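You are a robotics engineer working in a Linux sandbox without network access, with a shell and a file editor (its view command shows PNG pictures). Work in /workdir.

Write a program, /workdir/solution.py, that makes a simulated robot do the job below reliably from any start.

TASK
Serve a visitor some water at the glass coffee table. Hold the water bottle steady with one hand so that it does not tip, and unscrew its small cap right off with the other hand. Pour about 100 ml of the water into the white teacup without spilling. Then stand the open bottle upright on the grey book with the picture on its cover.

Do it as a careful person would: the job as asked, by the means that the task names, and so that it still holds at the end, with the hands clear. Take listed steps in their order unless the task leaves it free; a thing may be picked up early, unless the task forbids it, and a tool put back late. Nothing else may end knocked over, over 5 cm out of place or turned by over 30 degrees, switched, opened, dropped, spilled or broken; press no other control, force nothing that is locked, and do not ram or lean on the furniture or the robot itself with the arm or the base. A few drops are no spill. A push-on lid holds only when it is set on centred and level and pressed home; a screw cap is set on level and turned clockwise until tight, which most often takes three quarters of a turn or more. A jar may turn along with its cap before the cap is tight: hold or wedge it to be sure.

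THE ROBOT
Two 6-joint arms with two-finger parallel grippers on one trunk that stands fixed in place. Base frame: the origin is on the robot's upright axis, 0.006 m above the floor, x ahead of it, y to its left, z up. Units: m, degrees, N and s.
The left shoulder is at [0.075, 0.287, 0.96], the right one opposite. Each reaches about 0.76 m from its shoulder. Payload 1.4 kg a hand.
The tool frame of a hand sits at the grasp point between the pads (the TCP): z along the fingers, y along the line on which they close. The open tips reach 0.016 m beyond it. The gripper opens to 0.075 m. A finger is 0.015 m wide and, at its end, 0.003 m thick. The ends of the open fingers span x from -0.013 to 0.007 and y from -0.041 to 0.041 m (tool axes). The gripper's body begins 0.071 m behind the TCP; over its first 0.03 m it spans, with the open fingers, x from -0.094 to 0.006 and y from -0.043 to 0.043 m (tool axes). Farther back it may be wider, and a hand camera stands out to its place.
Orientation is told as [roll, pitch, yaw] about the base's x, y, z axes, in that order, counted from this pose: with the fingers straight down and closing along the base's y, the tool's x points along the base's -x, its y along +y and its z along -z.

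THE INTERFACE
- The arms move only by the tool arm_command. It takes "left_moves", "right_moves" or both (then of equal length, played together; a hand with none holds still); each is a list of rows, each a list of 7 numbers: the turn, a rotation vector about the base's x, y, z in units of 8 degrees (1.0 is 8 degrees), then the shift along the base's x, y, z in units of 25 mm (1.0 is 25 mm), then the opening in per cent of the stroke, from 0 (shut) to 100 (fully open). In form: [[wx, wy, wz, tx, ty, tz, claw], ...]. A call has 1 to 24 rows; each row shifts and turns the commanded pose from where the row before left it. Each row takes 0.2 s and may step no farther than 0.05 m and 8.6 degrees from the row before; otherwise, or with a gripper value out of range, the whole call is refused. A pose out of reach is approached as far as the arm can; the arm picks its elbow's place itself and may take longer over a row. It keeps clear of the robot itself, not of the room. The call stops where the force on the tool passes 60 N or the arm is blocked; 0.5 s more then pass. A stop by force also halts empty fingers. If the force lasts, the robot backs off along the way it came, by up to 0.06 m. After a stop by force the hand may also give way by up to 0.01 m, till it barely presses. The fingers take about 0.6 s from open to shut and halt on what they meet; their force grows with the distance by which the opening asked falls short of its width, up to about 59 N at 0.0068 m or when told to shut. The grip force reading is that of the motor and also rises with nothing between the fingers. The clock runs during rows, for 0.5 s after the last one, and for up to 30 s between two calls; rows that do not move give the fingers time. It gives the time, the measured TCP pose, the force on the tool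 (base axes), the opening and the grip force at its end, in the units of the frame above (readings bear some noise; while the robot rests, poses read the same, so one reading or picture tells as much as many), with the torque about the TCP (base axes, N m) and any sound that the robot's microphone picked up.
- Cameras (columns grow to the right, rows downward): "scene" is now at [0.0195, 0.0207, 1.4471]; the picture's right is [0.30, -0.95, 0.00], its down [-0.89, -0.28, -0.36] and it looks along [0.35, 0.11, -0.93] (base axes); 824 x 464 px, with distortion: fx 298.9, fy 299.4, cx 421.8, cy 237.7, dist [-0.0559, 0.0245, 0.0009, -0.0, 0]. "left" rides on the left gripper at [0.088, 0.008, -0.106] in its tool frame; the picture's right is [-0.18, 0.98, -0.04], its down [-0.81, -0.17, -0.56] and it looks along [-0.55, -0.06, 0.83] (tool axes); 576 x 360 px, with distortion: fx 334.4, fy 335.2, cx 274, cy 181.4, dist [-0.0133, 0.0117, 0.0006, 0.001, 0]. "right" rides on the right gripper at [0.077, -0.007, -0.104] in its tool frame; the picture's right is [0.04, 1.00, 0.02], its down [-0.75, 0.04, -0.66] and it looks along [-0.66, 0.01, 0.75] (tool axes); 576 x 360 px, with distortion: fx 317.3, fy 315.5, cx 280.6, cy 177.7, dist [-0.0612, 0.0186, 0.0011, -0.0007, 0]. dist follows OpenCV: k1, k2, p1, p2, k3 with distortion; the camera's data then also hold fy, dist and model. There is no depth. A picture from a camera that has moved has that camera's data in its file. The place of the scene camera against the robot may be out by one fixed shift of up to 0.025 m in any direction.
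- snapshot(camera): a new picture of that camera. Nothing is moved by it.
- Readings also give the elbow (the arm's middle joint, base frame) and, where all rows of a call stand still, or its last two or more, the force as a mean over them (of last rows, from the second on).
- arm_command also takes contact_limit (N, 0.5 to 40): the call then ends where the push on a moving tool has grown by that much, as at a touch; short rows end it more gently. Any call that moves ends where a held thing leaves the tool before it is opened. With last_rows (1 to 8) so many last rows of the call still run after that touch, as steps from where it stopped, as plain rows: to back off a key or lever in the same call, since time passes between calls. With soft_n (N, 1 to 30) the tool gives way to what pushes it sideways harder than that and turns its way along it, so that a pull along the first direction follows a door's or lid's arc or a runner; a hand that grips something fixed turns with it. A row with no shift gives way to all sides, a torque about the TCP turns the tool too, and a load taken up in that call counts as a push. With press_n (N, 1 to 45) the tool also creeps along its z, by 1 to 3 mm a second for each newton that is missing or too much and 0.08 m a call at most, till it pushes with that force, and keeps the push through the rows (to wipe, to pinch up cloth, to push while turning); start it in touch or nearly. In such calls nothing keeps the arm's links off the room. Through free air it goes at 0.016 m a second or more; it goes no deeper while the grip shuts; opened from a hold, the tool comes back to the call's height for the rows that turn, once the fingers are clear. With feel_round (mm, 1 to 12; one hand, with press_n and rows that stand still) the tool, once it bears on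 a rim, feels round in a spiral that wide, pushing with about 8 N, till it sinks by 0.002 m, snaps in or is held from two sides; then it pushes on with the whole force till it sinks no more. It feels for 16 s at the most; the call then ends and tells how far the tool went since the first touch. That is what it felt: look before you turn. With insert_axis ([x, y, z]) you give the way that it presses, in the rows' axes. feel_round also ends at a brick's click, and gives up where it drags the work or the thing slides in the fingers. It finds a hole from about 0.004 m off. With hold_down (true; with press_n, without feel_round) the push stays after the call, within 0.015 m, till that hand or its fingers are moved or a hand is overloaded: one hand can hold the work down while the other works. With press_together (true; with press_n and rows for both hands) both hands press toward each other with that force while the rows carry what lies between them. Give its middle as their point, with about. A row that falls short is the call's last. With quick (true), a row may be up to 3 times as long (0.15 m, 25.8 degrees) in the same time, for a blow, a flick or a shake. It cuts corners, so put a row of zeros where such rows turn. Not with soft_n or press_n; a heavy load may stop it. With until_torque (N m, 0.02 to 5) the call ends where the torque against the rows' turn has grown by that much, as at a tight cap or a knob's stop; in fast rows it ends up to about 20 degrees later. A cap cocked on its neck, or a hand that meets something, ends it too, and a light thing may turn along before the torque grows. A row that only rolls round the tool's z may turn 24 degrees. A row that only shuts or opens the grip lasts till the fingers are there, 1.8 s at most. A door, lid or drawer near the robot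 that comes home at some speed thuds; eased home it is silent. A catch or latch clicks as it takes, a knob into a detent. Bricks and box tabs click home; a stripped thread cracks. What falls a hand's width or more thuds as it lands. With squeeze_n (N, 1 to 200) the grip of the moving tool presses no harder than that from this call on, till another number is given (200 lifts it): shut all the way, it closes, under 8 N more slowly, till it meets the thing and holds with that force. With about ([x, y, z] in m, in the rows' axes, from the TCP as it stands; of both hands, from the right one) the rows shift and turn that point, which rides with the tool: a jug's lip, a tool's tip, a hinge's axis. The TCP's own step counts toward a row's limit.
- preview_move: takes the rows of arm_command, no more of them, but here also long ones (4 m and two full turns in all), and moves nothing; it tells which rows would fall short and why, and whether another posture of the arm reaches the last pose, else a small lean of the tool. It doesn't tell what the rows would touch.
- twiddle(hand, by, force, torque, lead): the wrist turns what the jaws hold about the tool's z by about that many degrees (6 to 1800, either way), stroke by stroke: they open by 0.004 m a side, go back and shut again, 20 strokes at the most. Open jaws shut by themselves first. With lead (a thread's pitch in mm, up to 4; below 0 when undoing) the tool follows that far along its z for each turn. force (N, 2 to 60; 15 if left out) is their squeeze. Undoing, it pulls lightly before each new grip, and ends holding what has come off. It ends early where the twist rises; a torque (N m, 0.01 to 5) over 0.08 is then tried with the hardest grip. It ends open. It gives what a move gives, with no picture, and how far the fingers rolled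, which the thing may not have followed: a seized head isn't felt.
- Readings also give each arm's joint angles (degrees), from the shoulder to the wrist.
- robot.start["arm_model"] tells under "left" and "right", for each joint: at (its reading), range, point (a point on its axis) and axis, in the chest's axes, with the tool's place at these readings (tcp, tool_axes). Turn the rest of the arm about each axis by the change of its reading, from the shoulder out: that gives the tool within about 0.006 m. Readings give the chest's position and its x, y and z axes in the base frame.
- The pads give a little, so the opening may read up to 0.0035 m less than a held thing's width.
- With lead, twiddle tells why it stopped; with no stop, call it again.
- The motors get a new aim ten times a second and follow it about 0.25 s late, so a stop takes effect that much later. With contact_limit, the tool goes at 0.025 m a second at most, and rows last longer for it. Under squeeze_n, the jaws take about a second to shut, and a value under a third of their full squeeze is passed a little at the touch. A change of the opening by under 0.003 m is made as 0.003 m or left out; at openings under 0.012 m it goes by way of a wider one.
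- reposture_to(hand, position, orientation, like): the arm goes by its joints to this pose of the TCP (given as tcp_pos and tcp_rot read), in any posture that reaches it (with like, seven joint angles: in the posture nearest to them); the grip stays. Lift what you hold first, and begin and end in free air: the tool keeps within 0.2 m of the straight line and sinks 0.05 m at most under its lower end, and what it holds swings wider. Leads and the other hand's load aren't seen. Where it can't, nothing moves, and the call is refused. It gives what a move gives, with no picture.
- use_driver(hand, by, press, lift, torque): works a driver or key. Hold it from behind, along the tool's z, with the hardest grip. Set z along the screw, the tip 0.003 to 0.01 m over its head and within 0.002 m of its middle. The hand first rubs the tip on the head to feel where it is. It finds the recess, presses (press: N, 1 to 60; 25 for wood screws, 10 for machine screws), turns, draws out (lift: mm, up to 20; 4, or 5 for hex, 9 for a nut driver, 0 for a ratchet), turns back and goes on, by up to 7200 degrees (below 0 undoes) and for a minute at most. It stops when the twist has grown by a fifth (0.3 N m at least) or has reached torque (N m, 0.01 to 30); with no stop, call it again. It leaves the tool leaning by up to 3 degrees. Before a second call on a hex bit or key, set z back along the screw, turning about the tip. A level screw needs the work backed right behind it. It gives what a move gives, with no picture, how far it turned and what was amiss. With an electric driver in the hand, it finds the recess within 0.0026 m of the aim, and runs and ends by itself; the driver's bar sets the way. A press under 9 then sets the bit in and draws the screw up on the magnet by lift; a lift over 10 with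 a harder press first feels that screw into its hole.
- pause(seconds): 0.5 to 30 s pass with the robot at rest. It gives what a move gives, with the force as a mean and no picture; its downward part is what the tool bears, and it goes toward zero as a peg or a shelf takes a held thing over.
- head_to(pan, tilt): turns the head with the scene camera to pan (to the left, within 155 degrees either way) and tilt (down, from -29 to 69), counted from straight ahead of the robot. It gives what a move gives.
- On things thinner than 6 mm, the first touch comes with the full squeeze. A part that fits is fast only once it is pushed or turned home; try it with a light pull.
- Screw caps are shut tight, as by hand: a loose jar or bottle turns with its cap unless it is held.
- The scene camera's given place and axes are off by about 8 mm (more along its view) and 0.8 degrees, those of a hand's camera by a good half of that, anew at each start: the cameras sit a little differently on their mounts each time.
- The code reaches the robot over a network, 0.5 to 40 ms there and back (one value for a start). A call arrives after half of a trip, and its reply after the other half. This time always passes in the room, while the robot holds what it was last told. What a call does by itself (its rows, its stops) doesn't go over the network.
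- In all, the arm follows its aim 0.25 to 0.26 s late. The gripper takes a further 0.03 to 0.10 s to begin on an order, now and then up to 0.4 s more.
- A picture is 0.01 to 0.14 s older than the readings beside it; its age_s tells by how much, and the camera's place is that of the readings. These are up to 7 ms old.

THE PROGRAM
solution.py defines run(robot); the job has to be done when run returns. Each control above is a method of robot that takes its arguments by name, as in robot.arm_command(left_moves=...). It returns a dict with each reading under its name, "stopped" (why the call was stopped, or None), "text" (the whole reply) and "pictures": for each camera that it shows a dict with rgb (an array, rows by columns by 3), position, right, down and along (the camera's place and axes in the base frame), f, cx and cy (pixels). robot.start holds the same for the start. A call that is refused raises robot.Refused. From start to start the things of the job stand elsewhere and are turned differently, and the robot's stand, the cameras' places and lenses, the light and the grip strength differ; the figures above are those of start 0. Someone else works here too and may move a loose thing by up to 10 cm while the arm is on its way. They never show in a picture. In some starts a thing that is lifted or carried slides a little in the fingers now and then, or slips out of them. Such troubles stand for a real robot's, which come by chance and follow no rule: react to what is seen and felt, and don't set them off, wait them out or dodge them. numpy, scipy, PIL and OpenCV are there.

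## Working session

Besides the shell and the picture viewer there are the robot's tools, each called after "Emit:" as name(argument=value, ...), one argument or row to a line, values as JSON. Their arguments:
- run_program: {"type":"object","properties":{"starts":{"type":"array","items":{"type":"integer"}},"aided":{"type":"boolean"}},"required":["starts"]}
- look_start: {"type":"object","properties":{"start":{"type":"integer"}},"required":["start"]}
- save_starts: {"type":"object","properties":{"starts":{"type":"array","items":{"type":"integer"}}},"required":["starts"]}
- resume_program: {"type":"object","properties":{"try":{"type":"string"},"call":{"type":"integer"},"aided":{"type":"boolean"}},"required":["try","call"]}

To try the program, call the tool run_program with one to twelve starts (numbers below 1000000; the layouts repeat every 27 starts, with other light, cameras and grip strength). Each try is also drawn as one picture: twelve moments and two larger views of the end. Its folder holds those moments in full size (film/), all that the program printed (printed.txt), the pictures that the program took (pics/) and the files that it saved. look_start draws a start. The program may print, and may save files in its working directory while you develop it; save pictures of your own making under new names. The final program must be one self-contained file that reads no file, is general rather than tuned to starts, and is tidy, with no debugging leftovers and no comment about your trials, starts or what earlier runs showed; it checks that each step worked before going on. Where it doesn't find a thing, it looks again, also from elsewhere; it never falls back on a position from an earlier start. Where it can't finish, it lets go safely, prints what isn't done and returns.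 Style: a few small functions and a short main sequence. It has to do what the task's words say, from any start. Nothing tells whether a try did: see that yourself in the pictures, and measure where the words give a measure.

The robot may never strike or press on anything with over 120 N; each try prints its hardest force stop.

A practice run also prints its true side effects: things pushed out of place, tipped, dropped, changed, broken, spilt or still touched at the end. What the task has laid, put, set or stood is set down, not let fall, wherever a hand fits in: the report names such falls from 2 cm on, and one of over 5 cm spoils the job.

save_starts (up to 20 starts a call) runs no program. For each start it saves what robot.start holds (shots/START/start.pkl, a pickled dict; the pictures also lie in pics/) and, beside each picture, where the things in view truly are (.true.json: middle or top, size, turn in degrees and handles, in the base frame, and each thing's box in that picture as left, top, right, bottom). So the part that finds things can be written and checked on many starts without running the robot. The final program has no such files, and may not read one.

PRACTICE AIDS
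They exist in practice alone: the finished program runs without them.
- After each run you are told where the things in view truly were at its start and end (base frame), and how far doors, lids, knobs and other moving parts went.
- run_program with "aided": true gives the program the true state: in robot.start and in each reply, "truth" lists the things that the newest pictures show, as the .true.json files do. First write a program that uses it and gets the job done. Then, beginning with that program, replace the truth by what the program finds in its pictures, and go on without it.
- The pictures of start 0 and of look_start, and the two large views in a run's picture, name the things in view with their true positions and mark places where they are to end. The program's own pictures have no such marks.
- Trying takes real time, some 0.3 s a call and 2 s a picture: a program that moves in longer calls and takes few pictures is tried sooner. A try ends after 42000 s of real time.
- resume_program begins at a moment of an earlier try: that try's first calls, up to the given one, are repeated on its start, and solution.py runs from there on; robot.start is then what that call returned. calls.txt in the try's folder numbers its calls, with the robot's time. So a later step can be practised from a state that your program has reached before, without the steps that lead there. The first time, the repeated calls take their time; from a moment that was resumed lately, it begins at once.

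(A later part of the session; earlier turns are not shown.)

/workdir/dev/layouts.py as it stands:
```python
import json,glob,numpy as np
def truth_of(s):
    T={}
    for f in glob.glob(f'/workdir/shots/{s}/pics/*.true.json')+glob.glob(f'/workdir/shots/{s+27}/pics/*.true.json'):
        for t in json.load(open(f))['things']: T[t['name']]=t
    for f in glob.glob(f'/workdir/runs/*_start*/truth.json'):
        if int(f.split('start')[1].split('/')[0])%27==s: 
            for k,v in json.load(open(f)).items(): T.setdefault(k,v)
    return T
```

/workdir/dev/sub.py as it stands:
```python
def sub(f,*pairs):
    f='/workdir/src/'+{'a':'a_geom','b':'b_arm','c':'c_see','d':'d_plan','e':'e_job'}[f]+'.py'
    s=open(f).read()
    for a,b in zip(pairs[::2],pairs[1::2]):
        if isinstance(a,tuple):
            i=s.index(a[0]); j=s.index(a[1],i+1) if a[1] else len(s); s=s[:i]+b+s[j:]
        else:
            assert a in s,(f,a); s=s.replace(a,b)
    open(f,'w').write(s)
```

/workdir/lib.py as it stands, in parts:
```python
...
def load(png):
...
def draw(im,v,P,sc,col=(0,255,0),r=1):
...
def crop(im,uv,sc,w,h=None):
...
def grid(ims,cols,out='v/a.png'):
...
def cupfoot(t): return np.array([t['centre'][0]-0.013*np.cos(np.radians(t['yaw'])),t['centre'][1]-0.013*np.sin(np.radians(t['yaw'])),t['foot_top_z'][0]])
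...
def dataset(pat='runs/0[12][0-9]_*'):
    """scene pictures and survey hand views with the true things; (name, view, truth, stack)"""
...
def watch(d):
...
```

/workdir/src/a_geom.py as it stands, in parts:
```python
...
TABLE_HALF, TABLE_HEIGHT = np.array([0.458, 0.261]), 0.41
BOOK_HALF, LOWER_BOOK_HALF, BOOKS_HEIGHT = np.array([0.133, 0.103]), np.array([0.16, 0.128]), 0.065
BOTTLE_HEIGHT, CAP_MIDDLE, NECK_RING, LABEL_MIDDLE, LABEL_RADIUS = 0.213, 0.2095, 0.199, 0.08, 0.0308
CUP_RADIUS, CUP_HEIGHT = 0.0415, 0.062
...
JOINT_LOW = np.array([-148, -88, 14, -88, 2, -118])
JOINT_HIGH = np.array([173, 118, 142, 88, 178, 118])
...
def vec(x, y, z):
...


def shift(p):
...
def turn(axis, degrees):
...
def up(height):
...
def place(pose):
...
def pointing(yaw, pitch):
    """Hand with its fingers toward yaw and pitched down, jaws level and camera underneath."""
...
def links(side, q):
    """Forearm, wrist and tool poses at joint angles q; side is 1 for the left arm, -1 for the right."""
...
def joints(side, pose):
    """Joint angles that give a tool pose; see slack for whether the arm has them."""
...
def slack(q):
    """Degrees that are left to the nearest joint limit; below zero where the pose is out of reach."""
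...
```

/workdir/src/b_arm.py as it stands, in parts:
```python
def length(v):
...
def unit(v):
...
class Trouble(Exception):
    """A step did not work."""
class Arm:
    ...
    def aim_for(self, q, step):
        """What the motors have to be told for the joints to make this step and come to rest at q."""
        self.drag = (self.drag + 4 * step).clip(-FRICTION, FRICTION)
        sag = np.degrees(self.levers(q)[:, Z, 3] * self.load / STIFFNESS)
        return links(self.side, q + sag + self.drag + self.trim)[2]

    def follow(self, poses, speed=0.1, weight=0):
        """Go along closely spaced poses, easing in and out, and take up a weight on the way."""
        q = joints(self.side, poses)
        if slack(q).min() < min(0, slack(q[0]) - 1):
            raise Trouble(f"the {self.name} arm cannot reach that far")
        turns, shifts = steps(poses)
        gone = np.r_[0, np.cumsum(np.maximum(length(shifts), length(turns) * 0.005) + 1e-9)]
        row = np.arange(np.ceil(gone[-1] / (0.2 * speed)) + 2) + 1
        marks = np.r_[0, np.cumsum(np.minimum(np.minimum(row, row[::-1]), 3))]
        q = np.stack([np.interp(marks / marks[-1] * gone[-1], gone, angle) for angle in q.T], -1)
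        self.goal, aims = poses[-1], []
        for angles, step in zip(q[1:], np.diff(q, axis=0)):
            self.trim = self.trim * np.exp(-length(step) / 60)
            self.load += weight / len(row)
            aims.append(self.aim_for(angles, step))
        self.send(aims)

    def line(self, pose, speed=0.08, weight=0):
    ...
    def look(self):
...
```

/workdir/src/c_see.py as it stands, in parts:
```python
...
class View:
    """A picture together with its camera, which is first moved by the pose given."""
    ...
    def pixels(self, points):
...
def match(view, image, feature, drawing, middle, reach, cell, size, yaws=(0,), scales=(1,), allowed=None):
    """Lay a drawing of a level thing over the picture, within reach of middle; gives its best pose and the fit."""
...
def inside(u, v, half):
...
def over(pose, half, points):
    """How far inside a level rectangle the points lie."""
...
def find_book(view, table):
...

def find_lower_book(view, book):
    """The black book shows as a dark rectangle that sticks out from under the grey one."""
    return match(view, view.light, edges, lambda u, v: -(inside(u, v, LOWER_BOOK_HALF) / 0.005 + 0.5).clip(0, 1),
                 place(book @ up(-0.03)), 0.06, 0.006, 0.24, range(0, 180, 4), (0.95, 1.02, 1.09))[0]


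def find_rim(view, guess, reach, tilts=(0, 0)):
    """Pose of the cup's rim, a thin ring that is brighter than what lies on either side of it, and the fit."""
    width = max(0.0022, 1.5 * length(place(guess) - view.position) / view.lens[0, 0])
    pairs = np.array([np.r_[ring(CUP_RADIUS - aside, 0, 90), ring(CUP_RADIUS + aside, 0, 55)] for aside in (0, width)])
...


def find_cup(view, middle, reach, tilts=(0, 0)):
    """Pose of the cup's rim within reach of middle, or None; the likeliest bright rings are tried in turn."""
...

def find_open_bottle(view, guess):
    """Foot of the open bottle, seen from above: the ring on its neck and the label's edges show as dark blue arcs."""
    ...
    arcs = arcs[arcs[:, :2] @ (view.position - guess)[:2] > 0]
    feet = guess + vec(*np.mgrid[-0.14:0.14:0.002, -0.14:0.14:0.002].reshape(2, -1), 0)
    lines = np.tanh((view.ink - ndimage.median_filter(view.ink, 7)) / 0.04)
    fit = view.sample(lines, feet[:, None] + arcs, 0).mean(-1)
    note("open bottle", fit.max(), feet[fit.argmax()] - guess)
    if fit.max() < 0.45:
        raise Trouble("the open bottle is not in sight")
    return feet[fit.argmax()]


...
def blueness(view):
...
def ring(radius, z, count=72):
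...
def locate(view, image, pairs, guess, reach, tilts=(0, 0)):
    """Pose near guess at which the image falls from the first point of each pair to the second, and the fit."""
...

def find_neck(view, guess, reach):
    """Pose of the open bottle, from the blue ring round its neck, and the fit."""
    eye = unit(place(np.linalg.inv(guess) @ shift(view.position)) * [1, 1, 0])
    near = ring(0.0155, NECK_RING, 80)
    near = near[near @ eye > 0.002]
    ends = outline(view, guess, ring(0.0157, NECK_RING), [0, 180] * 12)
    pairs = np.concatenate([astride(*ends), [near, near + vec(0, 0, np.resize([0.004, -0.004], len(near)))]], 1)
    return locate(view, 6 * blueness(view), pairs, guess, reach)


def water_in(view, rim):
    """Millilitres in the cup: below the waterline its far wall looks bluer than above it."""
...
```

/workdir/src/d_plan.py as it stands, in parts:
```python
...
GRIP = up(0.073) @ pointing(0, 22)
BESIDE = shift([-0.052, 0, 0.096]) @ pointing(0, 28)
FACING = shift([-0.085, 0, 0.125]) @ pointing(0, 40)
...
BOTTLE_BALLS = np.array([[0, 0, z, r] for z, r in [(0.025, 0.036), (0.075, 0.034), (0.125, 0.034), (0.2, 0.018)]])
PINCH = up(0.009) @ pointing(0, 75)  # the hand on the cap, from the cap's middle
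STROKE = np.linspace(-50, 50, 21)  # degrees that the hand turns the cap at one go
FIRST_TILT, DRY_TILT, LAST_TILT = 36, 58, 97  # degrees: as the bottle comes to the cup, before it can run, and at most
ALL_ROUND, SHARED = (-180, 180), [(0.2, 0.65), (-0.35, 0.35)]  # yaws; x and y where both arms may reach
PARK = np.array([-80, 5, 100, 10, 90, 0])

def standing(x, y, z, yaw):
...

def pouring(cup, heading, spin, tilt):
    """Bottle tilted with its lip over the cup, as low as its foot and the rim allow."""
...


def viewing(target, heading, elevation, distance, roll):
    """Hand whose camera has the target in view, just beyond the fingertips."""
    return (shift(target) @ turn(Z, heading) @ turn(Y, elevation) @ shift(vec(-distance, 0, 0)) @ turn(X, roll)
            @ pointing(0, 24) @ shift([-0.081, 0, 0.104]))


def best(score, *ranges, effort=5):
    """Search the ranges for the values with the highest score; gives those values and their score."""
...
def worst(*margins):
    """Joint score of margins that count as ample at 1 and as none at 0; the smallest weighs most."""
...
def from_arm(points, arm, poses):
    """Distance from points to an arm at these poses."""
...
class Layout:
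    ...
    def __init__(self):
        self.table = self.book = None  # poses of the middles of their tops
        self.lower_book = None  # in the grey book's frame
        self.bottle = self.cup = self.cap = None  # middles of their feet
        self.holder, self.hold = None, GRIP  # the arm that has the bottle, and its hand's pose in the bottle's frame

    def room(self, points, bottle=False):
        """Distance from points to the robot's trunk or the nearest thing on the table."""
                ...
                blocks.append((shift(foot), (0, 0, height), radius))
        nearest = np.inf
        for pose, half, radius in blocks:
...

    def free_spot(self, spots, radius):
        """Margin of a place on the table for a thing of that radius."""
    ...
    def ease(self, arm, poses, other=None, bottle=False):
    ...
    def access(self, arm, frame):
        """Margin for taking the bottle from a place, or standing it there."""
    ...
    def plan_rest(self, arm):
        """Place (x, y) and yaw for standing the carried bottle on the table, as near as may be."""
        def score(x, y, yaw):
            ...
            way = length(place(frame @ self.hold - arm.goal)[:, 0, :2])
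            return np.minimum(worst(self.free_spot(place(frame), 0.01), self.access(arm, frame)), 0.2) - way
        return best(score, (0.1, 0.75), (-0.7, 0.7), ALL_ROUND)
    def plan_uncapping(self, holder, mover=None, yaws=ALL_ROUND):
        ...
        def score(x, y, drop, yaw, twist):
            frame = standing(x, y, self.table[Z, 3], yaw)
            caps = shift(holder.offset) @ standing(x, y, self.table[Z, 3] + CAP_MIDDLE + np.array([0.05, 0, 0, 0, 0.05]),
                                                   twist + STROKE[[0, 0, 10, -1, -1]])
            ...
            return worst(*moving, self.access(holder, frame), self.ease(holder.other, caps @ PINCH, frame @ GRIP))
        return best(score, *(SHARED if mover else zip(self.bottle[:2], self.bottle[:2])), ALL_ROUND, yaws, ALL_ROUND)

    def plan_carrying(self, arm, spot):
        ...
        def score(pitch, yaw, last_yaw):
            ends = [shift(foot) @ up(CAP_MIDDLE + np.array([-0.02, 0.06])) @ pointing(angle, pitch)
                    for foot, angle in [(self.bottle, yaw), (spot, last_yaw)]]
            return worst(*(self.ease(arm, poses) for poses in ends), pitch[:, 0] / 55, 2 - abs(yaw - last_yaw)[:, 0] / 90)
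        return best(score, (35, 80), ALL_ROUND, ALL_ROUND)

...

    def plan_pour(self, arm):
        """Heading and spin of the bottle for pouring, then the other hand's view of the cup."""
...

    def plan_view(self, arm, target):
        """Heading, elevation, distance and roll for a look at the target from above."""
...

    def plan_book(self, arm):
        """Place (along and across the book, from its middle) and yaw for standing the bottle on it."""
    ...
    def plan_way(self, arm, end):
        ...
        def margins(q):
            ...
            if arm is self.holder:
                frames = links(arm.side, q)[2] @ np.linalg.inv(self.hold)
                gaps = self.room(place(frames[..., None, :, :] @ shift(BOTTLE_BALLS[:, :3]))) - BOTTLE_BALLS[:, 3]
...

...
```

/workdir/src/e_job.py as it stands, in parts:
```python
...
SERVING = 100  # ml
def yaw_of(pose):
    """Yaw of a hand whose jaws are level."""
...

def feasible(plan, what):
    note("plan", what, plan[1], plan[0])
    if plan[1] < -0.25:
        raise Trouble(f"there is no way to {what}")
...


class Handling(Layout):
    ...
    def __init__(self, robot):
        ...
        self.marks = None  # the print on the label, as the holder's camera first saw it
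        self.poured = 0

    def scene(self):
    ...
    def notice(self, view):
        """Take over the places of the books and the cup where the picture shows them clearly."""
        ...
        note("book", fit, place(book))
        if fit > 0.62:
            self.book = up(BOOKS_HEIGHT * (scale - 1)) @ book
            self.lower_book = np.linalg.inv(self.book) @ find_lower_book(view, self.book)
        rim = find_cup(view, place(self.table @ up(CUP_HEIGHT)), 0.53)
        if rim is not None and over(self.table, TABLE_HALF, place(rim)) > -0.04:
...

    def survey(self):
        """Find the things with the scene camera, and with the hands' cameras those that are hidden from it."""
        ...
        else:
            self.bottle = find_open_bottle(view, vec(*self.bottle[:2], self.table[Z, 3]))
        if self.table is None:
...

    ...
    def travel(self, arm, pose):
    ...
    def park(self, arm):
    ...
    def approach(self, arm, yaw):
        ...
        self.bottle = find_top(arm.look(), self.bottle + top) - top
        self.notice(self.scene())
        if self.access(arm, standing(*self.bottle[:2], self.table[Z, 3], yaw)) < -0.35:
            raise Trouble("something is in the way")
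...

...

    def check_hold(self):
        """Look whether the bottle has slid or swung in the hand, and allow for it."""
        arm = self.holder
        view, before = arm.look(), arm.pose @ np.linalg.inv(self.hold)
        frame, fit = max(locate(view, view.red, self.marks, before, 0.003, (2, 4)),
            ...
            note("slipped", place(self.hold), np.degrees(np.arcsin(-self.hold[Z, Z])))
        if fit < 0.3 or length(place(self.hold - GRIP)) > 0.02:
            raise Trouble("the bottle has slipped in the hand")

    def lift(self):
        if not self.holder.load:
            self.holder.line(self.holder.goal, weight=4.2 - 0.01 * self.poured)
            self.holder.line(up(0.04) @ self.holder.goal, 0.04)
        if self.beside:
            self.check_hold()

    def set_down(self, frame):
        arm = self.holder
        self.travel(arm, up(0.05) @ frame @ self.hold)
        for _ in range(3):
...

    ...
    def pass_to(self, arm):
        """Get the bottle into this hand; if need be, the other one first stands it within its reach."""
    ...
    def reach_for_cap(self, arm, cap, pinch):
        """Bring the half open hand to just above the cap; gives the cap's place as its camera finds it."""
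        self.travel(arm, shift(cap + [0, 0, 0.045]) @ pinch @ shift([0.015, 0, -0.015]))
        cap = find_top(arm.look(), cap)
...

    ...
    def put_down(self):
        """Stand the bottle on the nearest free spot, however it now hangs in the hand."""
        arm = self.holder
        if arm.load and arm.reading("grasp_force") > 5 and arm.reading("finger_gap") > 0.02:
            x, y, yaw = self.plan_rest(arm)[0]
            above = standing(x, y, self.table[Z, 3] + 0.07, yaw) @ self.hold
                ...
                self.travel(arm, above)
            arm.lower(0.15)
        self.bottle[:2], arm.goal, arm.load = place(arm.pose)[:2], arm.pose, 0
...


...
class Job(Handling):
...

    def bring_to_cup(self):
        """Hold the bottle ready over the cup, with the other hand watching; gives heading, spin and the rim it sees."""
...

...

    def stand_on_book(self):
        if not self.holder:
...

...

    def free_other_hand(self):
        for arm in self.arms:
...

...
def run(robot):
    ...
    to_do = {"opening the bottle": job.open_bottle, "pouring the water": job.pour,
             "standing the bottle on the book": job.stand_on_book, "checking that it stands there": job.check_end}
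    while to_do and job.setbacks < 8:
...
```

```bash
cd /workdir && cat t13.py; python - <<'E'
exec(open('/workdir/lib.py').read())
L=pickle.load(open('runs/025_start2/log.pkl','rb')); w=L[-1]['world']; print(w['bottle'],place(w['book']),w['cup'],place(w['table']),yaw_of(w['table']))
cap=w['bottle']+[0,0,CAP_MIDDLE]
for pitch,yaw in [(50.9,86.2),(42,77.8),(70,86),(60,60),(75,0)]:
  pinch=pointing(yaw,pitch)
  for p in (shift(cap+[0,0,.045])@pinch@shift([.015,0,-.015]),shift(cap+[0,0,.06])@pinch,shift(cap)@pinch): q=joints(-1,p); print(pitch,yaw,q.round(),slack(q).round(1))
T=truth_of(2); print({k:(v.get('centre'),v.get('size'),v.get('yaw')) for k,v in T.items()})
E
```

```text
exec(open('lib.py').read())
def note(*a): pass
D=pickle.load(open('dev/layouts.pkl','rb')); ims=[]; seen=set()
for p,v,T,st in dataset():
    s=int(p.split('start')[1].split('/')[0]); w=D[s%27]
    if s in seen or 'survey' not in st: continue
    b,sc,f=find_book(v,w['table'])
    if f<0.62: continue
    seen.add(s); l=find_lower_book(v,b); k=length(place(b)-v.position)*1.2; im=big(v,k); t=np.linspace(-1,1,15)
    draw(im,v,place(l@shift(np.r_[vec(t,1,0),vec(t,-1,0),vec(1,t,0),vec(-1,t,0)]*[*LOWER_BOOK_HALF+0.01,0])),k)
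    ims.append(tag(crop(im,v.pixels(place(b)),k,170),s)); D[s%27]['lower_book']=np.linalg.inv(w['book'])@shift(place(w['book']-b))@l
for s in range(27):
    if 'lower_book' not in D[s]:
        t=truth_of(s).get('black photo book'); print(s,t is not None)
        D[s]['lower_book']=np.linalg.inv(D[s]['book'])@standing(*t['centre'][:2],D[s]['book'][2,3]-0.03,t['yaw']) if t else up(-0.03)
pickle.dump(D,open('dev/layouts.pkl','wb'))
grid(ims,7)
[ 0.2854 -0.3191  0.41  ] [ 0.0462 -0.5319  0.475 ] [ 0.3584 -0.0105  0.41  ] [ 0.1922 -0.4099  0.41  ] 43.5
50.9 86.2 [ -27.   47.  134.   16.   55. -119.] -0.7
50.9 86.2 [ -22.   43.  138.   14.   53. -113.] 4.1
50.9 86.2 [ -22.   58.  133.    3.   53. -113.] 4.9
42 77.8 [ -33.   51.  133.   17.   46. -120.] -1.9
42 77.8 [ -28.   46.  137.   14.   44. -113.] 4.5
42 77.8 [ -28.   61.  132.    4.   44. -113.] 4.5
70 86 [ -14.   39.  144.    1.   70. -100.] -1.9
70 86 [ -9.  37. 145.  -0.  70. -95.] -3.3
70 86 [ -9.  54. 141. -13.  70. -95.] 1.1
60 60 [-21.  40. 151. -16.  60. -80.] -9.2
60 60 [-16.  37. 152. -17.  61. -74.] -9.7
60 60 [-16.  56. 147. -30.  61. -74.] -4.5
75 0 [ -5.  37. 155. -27.  89.  -5.] -12.6
75 0 [ -5.  36. 151. -22.  89.  -5.] -8.6
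75 0 [ -5.  54. 146. -35.  89.  -5.] -3.8
{'water bottle': ([0.286, -0.32, 0.512], [0.064, 0.064, 0.213], -156.0), 'teacup': ([0.353, 0.0, 0.437], [0.112, 0.086, 0.062], 111.0), 'lid': ([0.286, -0.32, 0.616], [0.032, 0.032, 0.013], -156.0), 'grey design book cover': ([0.06, -0.54, 0.473], None, None), 'glass coffee table': ([0.194, -0.408, 0.204], [0.917, 0.523, 0.403], -136.0), 'grey design book': ([0.061, -0.542, 0.461], [0.283, 0.219, 0.026], 39.0), 'black photo book cover': ([0.07, -0.556, 0.447], None, None), 'black photo book': ([0.071, -0.558, 0.427], [0.342, 0.273, 0.043], 43.0)}
```

```bash
cd /workdir && cat > t16.py <<'E'
exec(open('lib.py').read())
def note(*a): pass
if not os.path.exists('dev/necks.pkl') or len(sys.argv)>1:
    D=[]
    for d in ['018_start5','020_start5','021_start3','024_start3','021_start7','024_start16','024_start4','024_start12','025_start0','025_start17','025_start5','025_start9','025_start21']+sys.argv[1:]:
        W=[e for e in watch('runs/'+d) if e['T']['water bottle']['tilt']>50]
        for e in [W[k] for k in sorted({0,1,len(W)//3,len(W)-2,len(W)-1})]:
            v=e['view']; rim=find_cup(v,e['world']['cup']+[0,0,CUP_HEIGHT],0.15,(8,8)); 
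            if rim is None: continue
            rim=find_rim(v,rim,0.004,(2,2))[0]
            g=e['other']@np.linalg.inv(GRIP if d>'024' else up(.007)@GRIP); t=e['T']['water bottle']; a=np.radians(t['tilt'])
            neck=np.array(t['centre'])+(NECK_RING-0.1065)*np.r_[unit(g[:2,2])*np.sin(a),np.cos(a)]; cup=cupfoot({**truth_of(int(d[9:])%27),**e['T']}['teacup'])+[0,0,CUP_HEIGHT]
            g=rim@shift(neck-cup-place(g@up(NECK_RING)))@g; D.append((d+f":{e['i']}",v,g))
    pickle.dump([(n,v.__dict__,g) for n,v,g in D],open('dev/necks.pkl','wb'))
D=[]
for n,v,g in pickle.load(open('dev/necks.pkl','rb')):
    w=View.__new__(View); w.__dict__=v; D.append((n,w,g))
def neck2(view,guess,reach,R=0.015,w=0.0035,k=10,inner=True):
    points=ring(R,NECK_RING,60); eye=place(np.linalg.inv(guess)@shift(view.position))-points
    ways=unit(np.cross(np.cross([0,0,1],points),eye))*np.sign(eye[:,Z:])
    near=(points*eye)[:,:2].sum(1)>0
    pairs=np.concatenate([[points,points+w*ways]]+[np.array([points,points-w*ways])[:,near]]*inner,1)
    return locate(view,k*blueness(view),pairs,guess,reach)
def neck3(view,guess,reach,R=0.015,w=0.0035,k=10):
    points=ring(R,NECK_RING,90); eye=place(np.linalg.inv(guess)@shift(view.position))-points
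    ways=unit(np.cross(np.cross([0,0,1],points),eye))*np.resize([w,-w],90)[:,None]
    return locate(view,k*blueness(view),np.array([points,points+ways]),guess,reach)
import multiprocessing as mp
C={'old':find_neck,'n2':neck2,'n2out':lambda *a:neck2(*a,inner=False),'n3':neck3}
def one(name):
    f=C[name]; R=[]
    for n,v,g in D:
        p,fit=f(v,shift([.01,-.015,.01])@g,0.045); a,b=place(p@up(NECK_RING)),place(g@up(NECK_RING)); ray=unit(a-v.position); err=a-b
        side=unit(np.cross(ray,g[:3,2])); false=max(f(v,shift(s*0.055*side)@g,0.018)[1] for s in (1,-1))
        R.append((fit,false,err@ray*1e3,length(err-ray*(err@ray))*1e3,np.degrees(np.arccos(-ray@g[:3,2]))))
    R=np.array(R); o=np.argsort(R[:,0])[:6]
    return f"{name} fit{np.quantile(R[:,0],[0,.1,.5]).round(2)} false{np.quantile(R[:,1],[.5,.9,1]).round(2)} along{np.quantile(R[:,2],[0,.1,.5,.9,1]).round()} aside{np.quantile(R[:,3],[.5,.9,1]).round()}\n   "+' '.join(f"{D[i][0]}={R[i,0]:.2f}/{R[i,3]:.0f}mm/{R[i,4]:.0f}deg" for i in o)
with mp.Pool(2) as p: print(len(D),'\n'.join(p.map(one,C)))
E
time python t16.py
```

```text
60 old fit[0.24 0.34 0.65] false[0.24 0.32 0.38] along[-47. -14.   9.  37.  45.] aside[ 4. 30. 46.]
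   025_start17:124=0.24/46mm/12deg 025_start0:124=0.25/5mm/9deg 025_start21:228=0.30/29mm/29deg 025_start17:122=0.32/2mm/16deg 018_start5:90=0.34/42mm/36deg 018_start5:102=0.34/42mm/39deg
n2 fit[0.28 0.45 0.89] false[0.26 0.32 0.39] along[-48.   9.  23.  37.  44.] aside[ 3. 10. 54.]
   018_start5:102=0.28/54mm/42deg 018_start5:90=0.30/53mm/39deg 018_start5:99=0.30/54mm/41deg 018_start5:84=0.31/37mm/31deg 025_start21:228=0.34/5mm/30deg 018_start5:87=0.35/36mm/34deg
n2out fit[0.37 0.52 0.86] false[0.36 0.43 0.47] along[-53.   0.  20.  31.  46.] aside[ 3. 10. 60.]
   018_start5:87=0.37/39mm/34deg 018_start5:90=0.40/58mm/39deg 018_start5:99=0.41/60mm/42deg 025_start21:228=0.42/4mm/30deg 018_start5:102=0.43/60mm/43deg 018_start5:84=0.44/56mm/36deg
n3 fit[0.24 0.48 0.81] false[0.2  0.28 0.37] along[-37.   8.  25.  40.  46.] aside[ 3. 10. 67.]
   018_start5:84=0.24/37mm/31deg 018_start5:102=0.25/67mm/37deg 018_start5:87=0.25/34mm/34deg 018_start5:90=0.25/37mm/34deg 018_start5:99=0.27/46mm/40deg 025_start21:228=0.41/4mm/30deg
real	1m9.953s
user	1m32.080s
sys	0m1.553s
```

```bash
cd /workdir && python - <<'E'
s=open('t16.py').read()
s=s.replace("D.append((n,w,g))","D+=[(n,w,g)]*(n[:3]!='018')")
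s=s[:s.index("C={")]+"C={'n3':lambda *a:neck3(*a,R=0.014),'n3k16':lambda *a:neck3(*a,R=0.014,k=16),'n3w':lambda *a:neck3(*a,R=0.014,w=0.0045),'n2':lambda *a:neck2(*a,R=0.014)}\n"+s[s.index("def one"):]
s+='''
ims=[]
for n,v,g in D:
    p,fit=C['n3'](v,shift([.01,-.015,.01])@g,0.045); im=big(v,3); draw(im,v,place(p@shift(ring(.014,NECK_RING,10))),3); ims.append((fit,tag(crop(im,v.pixels(place(g@up(0.2))),3,170),f"{n[1:3]}_{n[9:]} {fit:.2f}")))
grid([i for f,i in sorted(ims,key=lambda a:a[0])[:12]],6)
'''
open('t16.py','w').write(s)
E
python t16.py
```

```text
55 n3 fit[0.42 0.68 0.82] false[0.21 0.29 0.35] along[-22.  -7.   4.  30.  46.] aside[ 3.  7. 11.]
   025_start21:228=0.42/4mm/30deg 025_start17:124=0.49/6mm/18deg 025_start21:151=0.55/4mm/31deg 025_start17:122=0.57/2mm/16deg 025_start0:269=0.67/3mm/21deg 025_start0:184=0.68/2mm/24deg
n3k16 fit[0.47 0.77 0.89] false[0.28 0.37 0.43] along[-18.  -8.   5.  30.  46.] aside[ 3.  7. 11.]
   025_start21:228=0.47/5mm/30deg 025_start17:124=0.57/6mm/18deg 025_start21:151=0.61/4mm/31deg 025_start17:122=0.67/2mm/16deg 025_start21:175=0.76/4mm/37deg 024_start3:129=0.76/5mm/57deg
n3w fit[0.44 0.72 0.83] false[0.25 0.33 0.42] along[-18.  -5.   3.  28.  47.] aside[ 3.  7. 11.]
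   025_start21:228=0.44/4mm/30deg 025_start17:124=0.45/6mm/18deg 025_start17:122=0.56/2mm/16deg 025_start21:151=0.56/4mm/31deg 025_start21:175=0.71/4mm/37deg 025_start0:184=0.71/2mm/24deg
n2 fit[0.35 0.75 0.9 ] false[0.29 0.34 0.38] along[-18.  -7.   4.  23.  45.] aside[ 3.  7. 11.]
   025_start21:228=0.35/5mm/30deg 025_start21:151=0.48/4mm/31deg 025_start17:124=0.55/6mm/18deg 025_start17:122=0.68/2mm/16deg 025_start21:175=0.74/4mm/37deg 025_start0:269=0.75/4mm/21deg
```

View /workdir/v/a.png

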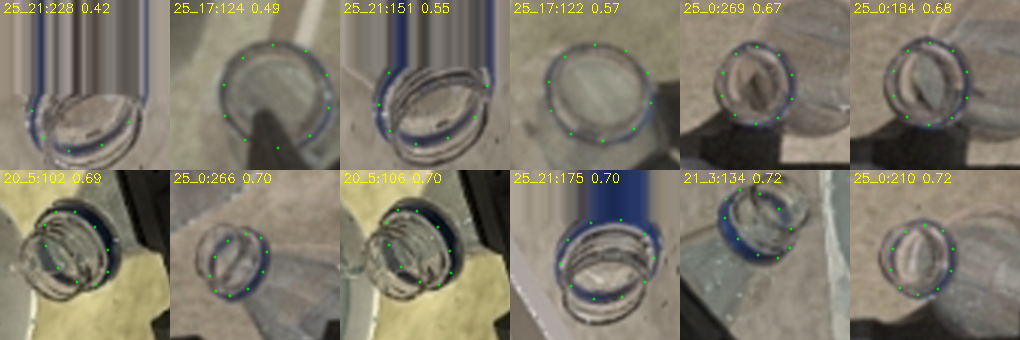

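```bash
cd /workdir && cat > t17.py <<'E'
exec(open('lib.py').read())
def note(*a): pass
D=pickle.load(open('dev/layouts.pkl','rb'))
def lower(view,book):
    yaw=yaw_of(book)
    return match(view, view.light, edges, lambda u, v: -(inside(u, v, LOWER_BOOK_HALF) / 0.005 + 0.5).clip(0, 1), place(book @ up(-0.03)), 0.032, 0.006, 0.24, yaw+np.arange(-15,16,3), (0.95, 1.02, 1.09))
data=list(dataset())
def one(k):
    p,v,T,st=data[k]; s=int(p.split('start')[1].split('/')[0]); w=D[s%27]
    if 'grey design book' not in T or 'black photo book' not in T: return
    g,t=T['grey design book'],T['black photo book']
    if 'survey' in st:
        b,sc,f=find_book(v,w['table'])
        if f<0.62: return
        l,ls,lf=lower(v,b); C=place(standing(*(np.array(t['centre'])-g['centre']+place(b)),t['yaw'])@shift(np.array([[1,1,0],[1,-1,0],[-1,1,0],[-1,-1,0]])*t['size']/2))
        return 'L',s,round(-over(l,LOWER_BOOK_HALF,C).min()*1e3),round(-over(b,LOWER_BOOK_HALF,C).min()*1e3)
    b0=standing(g['centre'][0]+.03,g['centre'][1]-.03,g['centre'][2]+.013,yaw_of(w['book']))
    b,sc,f=match(v,v.red,edges,cover,place(b0),0.12,0.006,0.2,yaw_of(b0)+np.arange(-24,25,6),(0.93,1,1.07))
    return 'R',s,round(f,2),round(length((place(b)-g['centre'])[:2])*1e3)
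import multiprocessing as mp
with mp.Pool(2) as p: R=[r for r in p.map(one,range(len(data))) if r]
print(sorted({r[1:] for r in R if r[0]=='L'}))
print([(float(r[2]),r[3]) for r in sorted([r for r in R if r[0]=='R'],key=lambda r:r[2]) if r[2]<0.7 or r[3]>30])
E
python t17.py | sed 's/\(\.[0-9][0-9]\)[0-9]*/\1/g'
```

```text
Still running in the background as job /tmp/bash_jobs.1000/73e8c07043ed (pid 6470).
```

```bash
cat /tmp/bash_jobs.1000/73e8c07043ed/stdout /tmp/bash_jobs.1000/73e8c07043ed/stderr; free -g | head -2; ps aux | grep t17 | head
```

```text
               total        used        free      shared  buff/cache   available
Mem:               3           0           3           0           0           3
agent     6498  0.0  0.0    664   316 ?        D    14:34   0:00 grep t17
```

```bash
cd /workdir && sed -i 's/^data=list(dataset())//; s/^def one(k):/def one(item):/; s/p,v,T,st=data\[k\]/p,v,T,st=item/; s/^import multiprocessing as mp//; s/^with mp.Pool(2) as p: R=.*/R=[r for r in map(one,dataset()) if r]/' t17.py && time timeout 550 python t17.py | sed 's/\(\.[0-9][0-9]\)[0-9]*/\1/g'
```

```text
[(0, 4, 30), (0, 10, 30), (0, 16, 30), (0, 28, 30), (0, 29, 33), (1, 13, 17), (1, 13, 29), (1, 15, 17), (2, 34, 30), (2, 50, 30), (3, 6, 23), (3, 7, 22), (4, 3, 29), (4, 8, 16), (4, 11, 29), (5, 7, 9), (5, 10, 9), (5, 19, 9), (7, 2, 23), (7, 4, 10), (7, 24, 10), (7, 30, 23), (9, 4, 16), (9, 5, 16), (9, 11, 16), (10, 17, 33), (14, 14, 30), (14, 42, 30), (14, 45, 30), (14, 48, 30), (17, 10, 6), (17, 12, 6), (17, 16, 6), (17, 18, 6), (22, -4, 20), (22, 9, 20), (22, 41, 20), (24, 15, 25), (25, 3, 29), (25, 19, 29), (25, 24, 29), (30, 5, 22)]
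[(0.25, 30), (0.28, 51), (0.28, 51), (0.28, 125), (0.30, 115), (0.30, 159), (0.31, 14), (0.33, 151), (0.33, 126), (0.33, 132), (0.33, 132), (0.34, 132), (0.34, 131), (0.34, 159), (0.34, 64), (0.36, 141), (0.36, 13), (0.37, 154), (0.37, 141), (0.37, 141), (0.40, 131), (0.43, 150), (0.43, 112), (0.43, 94), (0.44, 150), (0.46, 21), (0.46, 11), (0.46, 14), (0.46, 10), (0.46, 14), (0.46, 8), (0.46, 20), (0.47, 60), (0.47, 150), (0.47, 14), (0.47, 4), (0.49, 14), (0.50, 15), (0.51, 15), (0.51, 10), (0.52, 15), (0.52, 22), (0.52, 22), (0.55, 13), (0.56, 22), (0.56, 13), (0.57, 22), (0.57, 11), (0.58, 13), (0.60, 15), (0.63, 22), (0.68, 4), (0.68, 6), (0.68, 6), (0.68, 6), (0.68, 6), (0.68, 6), (0.68, 6), (0.68, 6), (0.68, 6), (0.85, 34), (0.85, 34), (0.86, 34), (0.86, 34)]
real	2m31.768s
user	2m29.646s
sys	0m1.602s
```

```bash
cd /workdir && grep "book still" runs/*/notes.txt; python - <<'E'
import pickle
s=pickle.load(open('/workdir/shots/0/start.pkl','rb'))
m=s['arm_model']['right']; print([j['range'] for j in (m['joints'] if 'joints' in m else m)])
E
python - <<'E'
exec(open('/workdir/dev/sub.py').read())
sub('a','BOOK_HALF, LOWER_BOOK_HALF, BOOKS_HEIGHT = np.array([0.133, 0.103]), np.array([0.16, 0.128]), 0.065',
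        'BOOK_HALF, BOOKS_HEIGHT = np.array([0.133, 0.103]), 0.065')
sub('b','''        return links(self.side, q + sag + self.drag + self.trim)[2]''',
'''        return links(self.side, np.clip(q + sag + self.drag + self.trim, JOINT_LOW - 0.5, JOINT_HIGH + 0.5))[2]''',
'if slack(q).min() < min(0, slack(q[0]) - 1):','if slack(q).min() < -2.5:')
sub('c',('def find_lower_book','def find_rim'),'',
('def find_neck','def water_in'),'''def find_neck(view, guess, reach):
    """Pose of the open bottle, from the blue ring round its neck, and the fit."""
    points, eye = ring(0.014, NECK_RING, 90), place(np.linalg.inv(guess) @ shift(view.position))
    aside = unit(np.cross(np.cross([0, 0, 1], points), eye - points)) * np.resize([0.0035, -0.0035], 90)[:, None]
    return locate(view, 10 * blueness(view), np.array([points, points + aside]), guess, reach)


''',
'''    if fit.max() < 0.45:
        raise Trouble("the open bottle is not in sight")
    return feet[fit.argmax()]
''','''    return feet[fit.argmax()] if fit.max() > 0.45 else guess
''')
sub('d','pointing(0, 24)','pointing(0, 28)',
'''        self.lower_book = None  # in the grey book's frame
''','',
('    def room(','        nearest = np.inf'),'''    def held(self, hand):
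        """Pose of the held bottle for a pose of the hand."""
        return hand @ np.linalg.inv(self.hold)

    def room(self, points, bottle=False):
        """Distance from points to the robot's trunk or the nearest thing on the table."""
        blocks = [(shift([0.045, 0, 0.85]), (0.11, 0.41, 0.03), 0), (up(0.5), (0, 0, 1), 0.09)]
        if self.book is not None:
            blocks += [(self.book @ up(-0.1), (*BOOK_HALF + 0.01, 0.1), 0),
                       (self.book @ up(-0.122), (*BOOK_HALF + 0.04, 0.1), 0.015)]
        blocks += [(shift(foot), (0, 0, height), radius) for foot, height, radius
                   in [(self.cup, CUP_HEIGHT, 0.065), (self.cap, 0.013, 0.02)] if foot is not None]
        if bottle and self.bottle is not None:
            frame = self.held(self.holder.goal) if self.holder else shift(self.bottle)
            blocks.append((frame @ up(BOTTLE_HEIGHT / 2), (0, 0, BOTTLE_HEIGHT / 2), 0.03))
''',
'''def pouring(''','''def above_cap(pinch):
    """Hand that has the cap in view on its way to this pinch."""
    return up(0.045) @ pinch @ shift([0.015, 0, -0.015])


def pouring(''',
('            caps = shift(holder.offset)','        return best(score, *(SHARED'),
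'''            pinches = shift(holder.offset) @ standing(x, y, self.table[Z, 3] + CAP_MIDDLE, twist + STROKE[::10]) @ PINCH
            poses = np.hstack([above_cap(pinches[:, :1]), pinches, up(0.05) @ pinches[:, -1:]])
            moving = [self.free_spot(place(frame), 0.035), self.access(mover, frame @ turn(Z, drop - yaw))] if mover else []
            return worst(*moving, self.access(holder, frame), self.ease(holder.other, poses, frame @ GRIP))
''',
('            ends = [shift(foot) @ up(CAP_MIDDLE','        return best(score, (35, 80)'),
'''            ends = standing(*np.array([self.bottle, spot]).T, np.hstack([yaw, last_yaw])) @ up(CAP_MIDDLE) @ pointing(0, pitch)
            return worst(self.ease(arm, np.hstack([above_cap(ends), up(0.04) @ ends, up(-0.02) @ ends])),
                         pitch[:, 0] / 55, 2 - abs(yaw - last_yaw)[:, 0] / 90)
''',
('    def plan_pour(','    def plan_view('),'''    def watching(self, *view):
        """Hand that has both the cup and the bottle's neck above it in view."""
        return viewing(self.cup + [0, 0, CUP_HEIGHT + 0.04], *view)

    def view_margins(self, arm, frames, view):
        """Margins of the other hand's view of the cup while this arm has the bottle at these poses."""
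        eye, hands = self.watching(*view), frames @ self.hold
        sight = self.cup + (place(eye @ shift(CAMERA)) - self.cup) * np.array([[0.35], [0.5], [0.7]])
        bottle = place(frames[:, :, None] @ shift(BOTTLE_BALLS[:, :3]))
        return (self.ease(arm.other, eye, hands), from_arm(sight[:, None], arm, hands[:, 1:]).min((1, 2)) / 0.04,
                (from_arm(bottle, arm.other, eye) - BOTTLE_BALLS[:, 3]).min((1, 2)) / 0.06, (0.6 - view[2][:, 0]) / 0.25)

    def plan_pour(self, arm):
        """Heading and spin of the bottle for pouring, then the other hand's view of the cup."""
        def score(heading, spin, *view):
            frames = pouring(self.cup, heading, spin, np.array([FIRST_TILT, 55, 80, LAST_TILT]))
            body = place(frames[:, :, None] @ shift(BOTTLE_BALLS[:2, :3]))
            return worst(self.ease(arm, frames @ self.hold), *self.view_margins(arm, frames, view),
                         (self.room(body) - BOTTLE_BALLS[:2, 3]).min((1, 2)) / 0.025, 1.4 - abs(spin[:, 0]) / 70,
                         (view[1][:, 0] - 25) / 25, (1 - np.cos(np.radians(view[0] - heading))[:, 0]) / 0.6)
        return best(score, ALL_ROUND, (-60, 60), ALL_ROUND, (32, 58), (0.24, 0.53), (-120, 120))

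    def plan_side_view(self, arm, heading, spin, first):
        """A second view of the cup, well apart from the first."""
        def score(*view):
            ways = [(turn(Z, angles[0]) @ turn(Y, angles[1]))[..., :3, X] for angles in (first, view)]
            frames = pouring(self.cup, heading, spin, np.array([[DRY_TILT] * 2]))
            return worst(*self.view_margins(arm, frames, view), length(ways[0] - ways[1])[:, 0] / 0.6 - 0.3,
                         2 - length((self.watching(*view) - self.watching(*first))[:, 0, :3, :3]).sum(-1) / 4)
        return best(score, ALL_ROUND, (20, 68), (0.24, 0.53), ALL_ROUND)

''',
'links(arm.side, q)[2] @ np.linalg.inv(self.hold)','self.held(links(arm.side, q)[2])',
'@ pointing(0, 28) @ shift([-0.081, 0, 0.104]))','@ pointing(0, 28) @ shift(-CAMERA))',
'PARK = np.array([-80, 5, 100, 10, 90, 0])','PARK = np.array([-80, 5, 100, 10, 90, 0])  # joint angles that keep an arm out of the way\nCAMERA = np.array([0.081, 0, -0.104])  # about where a hand has its camera')
sub('e','''            self.lower_book = np.linalg.inv(self.book) @ find_lower_book(view, self.book)
''','',
'        if fit > 0.62:\n','        if fit > (0.53 if self.book is not None and abs(book - self.book).max() < 0.12 else 0.62):\n',
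'shift(cap + [0, 0, 0.045]) @ pinch @ shift([0.015, 0, -0.015])','above_cap(shift(cap) @ pinch)',
'arm.pose @ np.linalg.inv(self.hold)','self.held(arm.pose)',
'def check_hold(self):','def check_hold(self, limit=0.034):',
'length(place(self.hold - GRIP)) > 0.02:','length(place(self.hold - GRIP)) > limit:',
('    def lift(self):','    def set_down'),'''    def lift(self):
        arm = self.holder
        if not arm.load:
            self.taken_at = arm.goal
            arm.line(arm.goal, weight=4.2 - 0.01 * self.poured)
            arm.line(up(0.04) @ arm.goal, 0.04)
            if self.beside:
                self.check_hold(0.018)

''',
'''        self.poured = 0
''','''        self.taken_at = None  # the holder's pose as it lifted the bottle
        self.poured = 0
''',
('            x, y, yaw = self.plan_rest(arm)[0]','            arm.lower(0.15)'),
'''            if length(place(arm.goal - self.taken_at)[:2]) > 0.025 or abs(arm.goal - self.taken_at).max() > 0.15:
                x, y, yaw = self.plan_rest(arm)[0]
                arm.line(up(0.03) @ arm.goal)
                self.travel(arm, standing(x, y, self.table[Z, 3] + 0.07, yaw) @ self.hold)
''',
'"""Stand the bottle on the nearest free spot, however it now hangs in the hand."""','"""Stand the bottle where it was taken or on the nearest free spot, however it now hangs in the hand."""',
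('    def bring_to_cup','    def stand_on_book'),'''    def watch_cup(self, angles, reach):
        """Take the free hand to a view of the cup; gives the rim's pose as its camera finds it."""
        watcher = self.holder.other
        self.travel(watcher, self.watching(*angles))
        rim = find_cup(watcher.look(), self.cup + [0, 0, CUP_HEIGHT], reach, (9, 9))
        if rim is None:
            raise Trouble("the cup is not where it was")
        return find_rim(watcher.look(), rim, 0.004, (2, 2))[0]

    def bring_to_cup(self):
        """Hold the bottle ready over the cup, with the other hand watching; gives heading, spin and that view."""
        arm = self.holder
        for _ in range(3):
            heading, spin, *angles = feasible(self.plan_pour(arm), "pour into the cup")
            self.lift()
            self.travel(arm, pouring(self.cup, heading, spin, FIRST_TILT) @ self.hold)
            self.check_hold()
            moved = (place(self.watch_cup(angles, 0.16)) - self.cup - arm.offset / 2) * [1, 1, 0]
            note("cup moved", moved)
            if length(moved) < 0.04:
                return heading, spin, angles
            self.cup += moved
            self.park(arm.other)
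        raise Trouble("the cup does not stay where it is")

    def sight_neck(self, view, rim, reach):
        """How sure the view is of the neck's place over the rim, and by how much that is off, weighted with it."""
        frame = rim @ shift(-self.cup - [0, 0, CUP_HEIGHT]) @ self.held(self.holder.pose)
        found, fit = find_neck(view, frame, reach)
        rim_fit = find_rim(view, rim, 0.003)[1]
        meant, seen = place(np.array([frame, found]) @ up(NECK_RING))
        note("aim", round(fit, 2), round(rim_fit, 2), ((seen - meant) * 1000).round(), unit(seen - view.position).round(2))
        if fit < 0.4 or rim_fit < 0.45:
            raise Trouble("the bottle's neck is not over the cup")
        ray, miss = np.array([unit(seen - view.position), seen - meant]) @ rim[:3, :3]
        weight = np.eye(3) - 0.98 * np.outer(ray, ray)
        return weight, weight @ miss

    def take_aim(self, heading, spin, angles):
        """Correct the cup's place by where the neck is seen over it from two sides; gives the rim in the last view."""
        sights = [(0.04 * np.eye(3), np.zeros(3))]
        try:
            side_view = feasible(self.plan_side_view(self.holder, heading, spin, angles), "look from the side", 0.05)
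            rim = self.watch_cup(side_view, 0.08)
            sights.append(self.sight_neck(self.holder.other.look(), rim, 0.05))
        except Trouble as trouble:
            print("Aiming by one view:", trouble)
        rim = self.watch_cup(angles, 0.08)
        sights.append(self.sight_neck(self.holder.other.look(), rim, 0.05))
        self.cup -= np.linalg.solve(*map(sum, zip(*sights)))
        note("aimed", np.linalg.solve(*map(sum, zip(*sights))))
        return rim

    def fill_cup(self, tip, rim, tilt):
        """Tilt the bottle on bit by bit, keeping the stream thin, until the cup will hold enough; gives the last tilt."""
        for _ in range(150):
            tip(tilt)
            view = self.holder.other.look()
            flow = max(0, water_in(view, rim) - self.poured)
            self.poured += flow
            note("tilt", tilt, self.poured)
            if self.poured + 0.7 * min(flow, 20) > SERVING - 2:
                return tilt
            miss = np.dot(*self.sight_neck(view, rim, 0.025))
            self.cup -= 0.6 * miss
            if length(miss) < 0.01:
                tilt += 1 if self.poured < 8 else 0.4 if flow < 4 else -0.5 if flow > 14 else 0
            if tilt > LAST_TILT:
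                break
        raise Trouble("no more water comes")

    def pour(self):
        def tip(degrees, speed=0.06):
            cup = vec(*self.cup[:2], max(self.cup[Z], self.table[Z, 3] - 0.005))
            self.holder.line(pouring(cup, heading, spin, degrees) @ self.hold, speed)

        if self.poured > SERVING - 8:
            return
        if not self.holder:
            self.survey()
            self.pass_to(max(self.arms, key=lambda arm: self.plan_pour(arm)[1] + 0.3 * (self.plan_book(arm)[1] > 0.5)))
        self.notice(self.scene())
        heading, spin, angles = self.bring_to_cup()
        tilt, watcher = DRY_TILT, self.holder.other
        try:
            tip(DRY_TILT)
            rim = self.take_aim(heading, spin, angles)
            for _ in range(4):
                tilt = self.fill_cup(tip, rim, tilt) - 2
                tip(DRY_TILT, 0.1)
                self.robot.pause(seconds=3)
                self.poured = water_in(watcher.look(), rim)
                note("calm", self.poured)
                if self.poured > SERVING - 8:
                    break
            else:
                raise Trouble("the cup does not fill")
        finally:
            tip(DRY_TILT, 0.1)
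            tip(FIRST_TILT, 0.1)
        self.park(watcher)
        self.check_hold()

''',
('        self.notice(self.scene())\n        along, across','    def free_other_hand'),'''        for _ in range(2):
            self.notice(self.scene())
            along, across, yaw = feasible(self.plan_book(arm), "reach the book")
            frame = standing(*place(self.book @ shift([along, across, 0])), yaw)
            self.travel(arm, up(0.05) @ frame @ self.hold)
        self.set_down(frame)
        self.park(arm)
        view = self.scene()
        self.notice(view)
        if over(self.book, BOOK_HALF, find_open_bottle(view, self.bottle, 0.04)) < 0.025:
            raise Trouble("the bottle does not stand well on the book")

''',
'''             "standing the bottle on the book": job.stand_on_book, "checking that it stands there": job.check_end}''',
'''             "standing the bottle on the book": job.stand_on_book}''',
'def feasible(plan, what):','def feasible(plan, what, least=-0.25):','if plan[1] < -0.25:','if plan[1] < least:',
'find_open_bottle(view, vec(*self.bottle[:2], self.table[Z, 3]))','find_open_bottle(view, self.bottle, 0.14)')
sub('c','def find_open_bottle(view, guess):','def find_open_bottle(view, guess, reach):','np.mgrid[-0.14:0.14:0.002, -0.14:0.14:0.002]','np.mgrid[-reach:reach:0.002, -reach:reach:0.002]')
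sub('d','worst(self.free_spot(place(frame), 0.01), self.access(arm, frame)), 0.2)','worst(self.free_spot(place(frame), 0.035), self.access(arm, frame)), 0.5)')
E
```

```text
runs/025_start0/notes.txt:317 book still 0.5199
runs/025_start21/notes.txt:276 book still 0.6606
runs/025_start21/notes.txt:322 book still 0.5573
runs/025_start5/notes.txt:219 book still 0.4622
runs/025_start9/notes.txt:309 book still 0.5177Traceback (most recent call last):
  File "<stdin>", line 3, in <module>
TypeError: string indices must be integers, not 'str'
```

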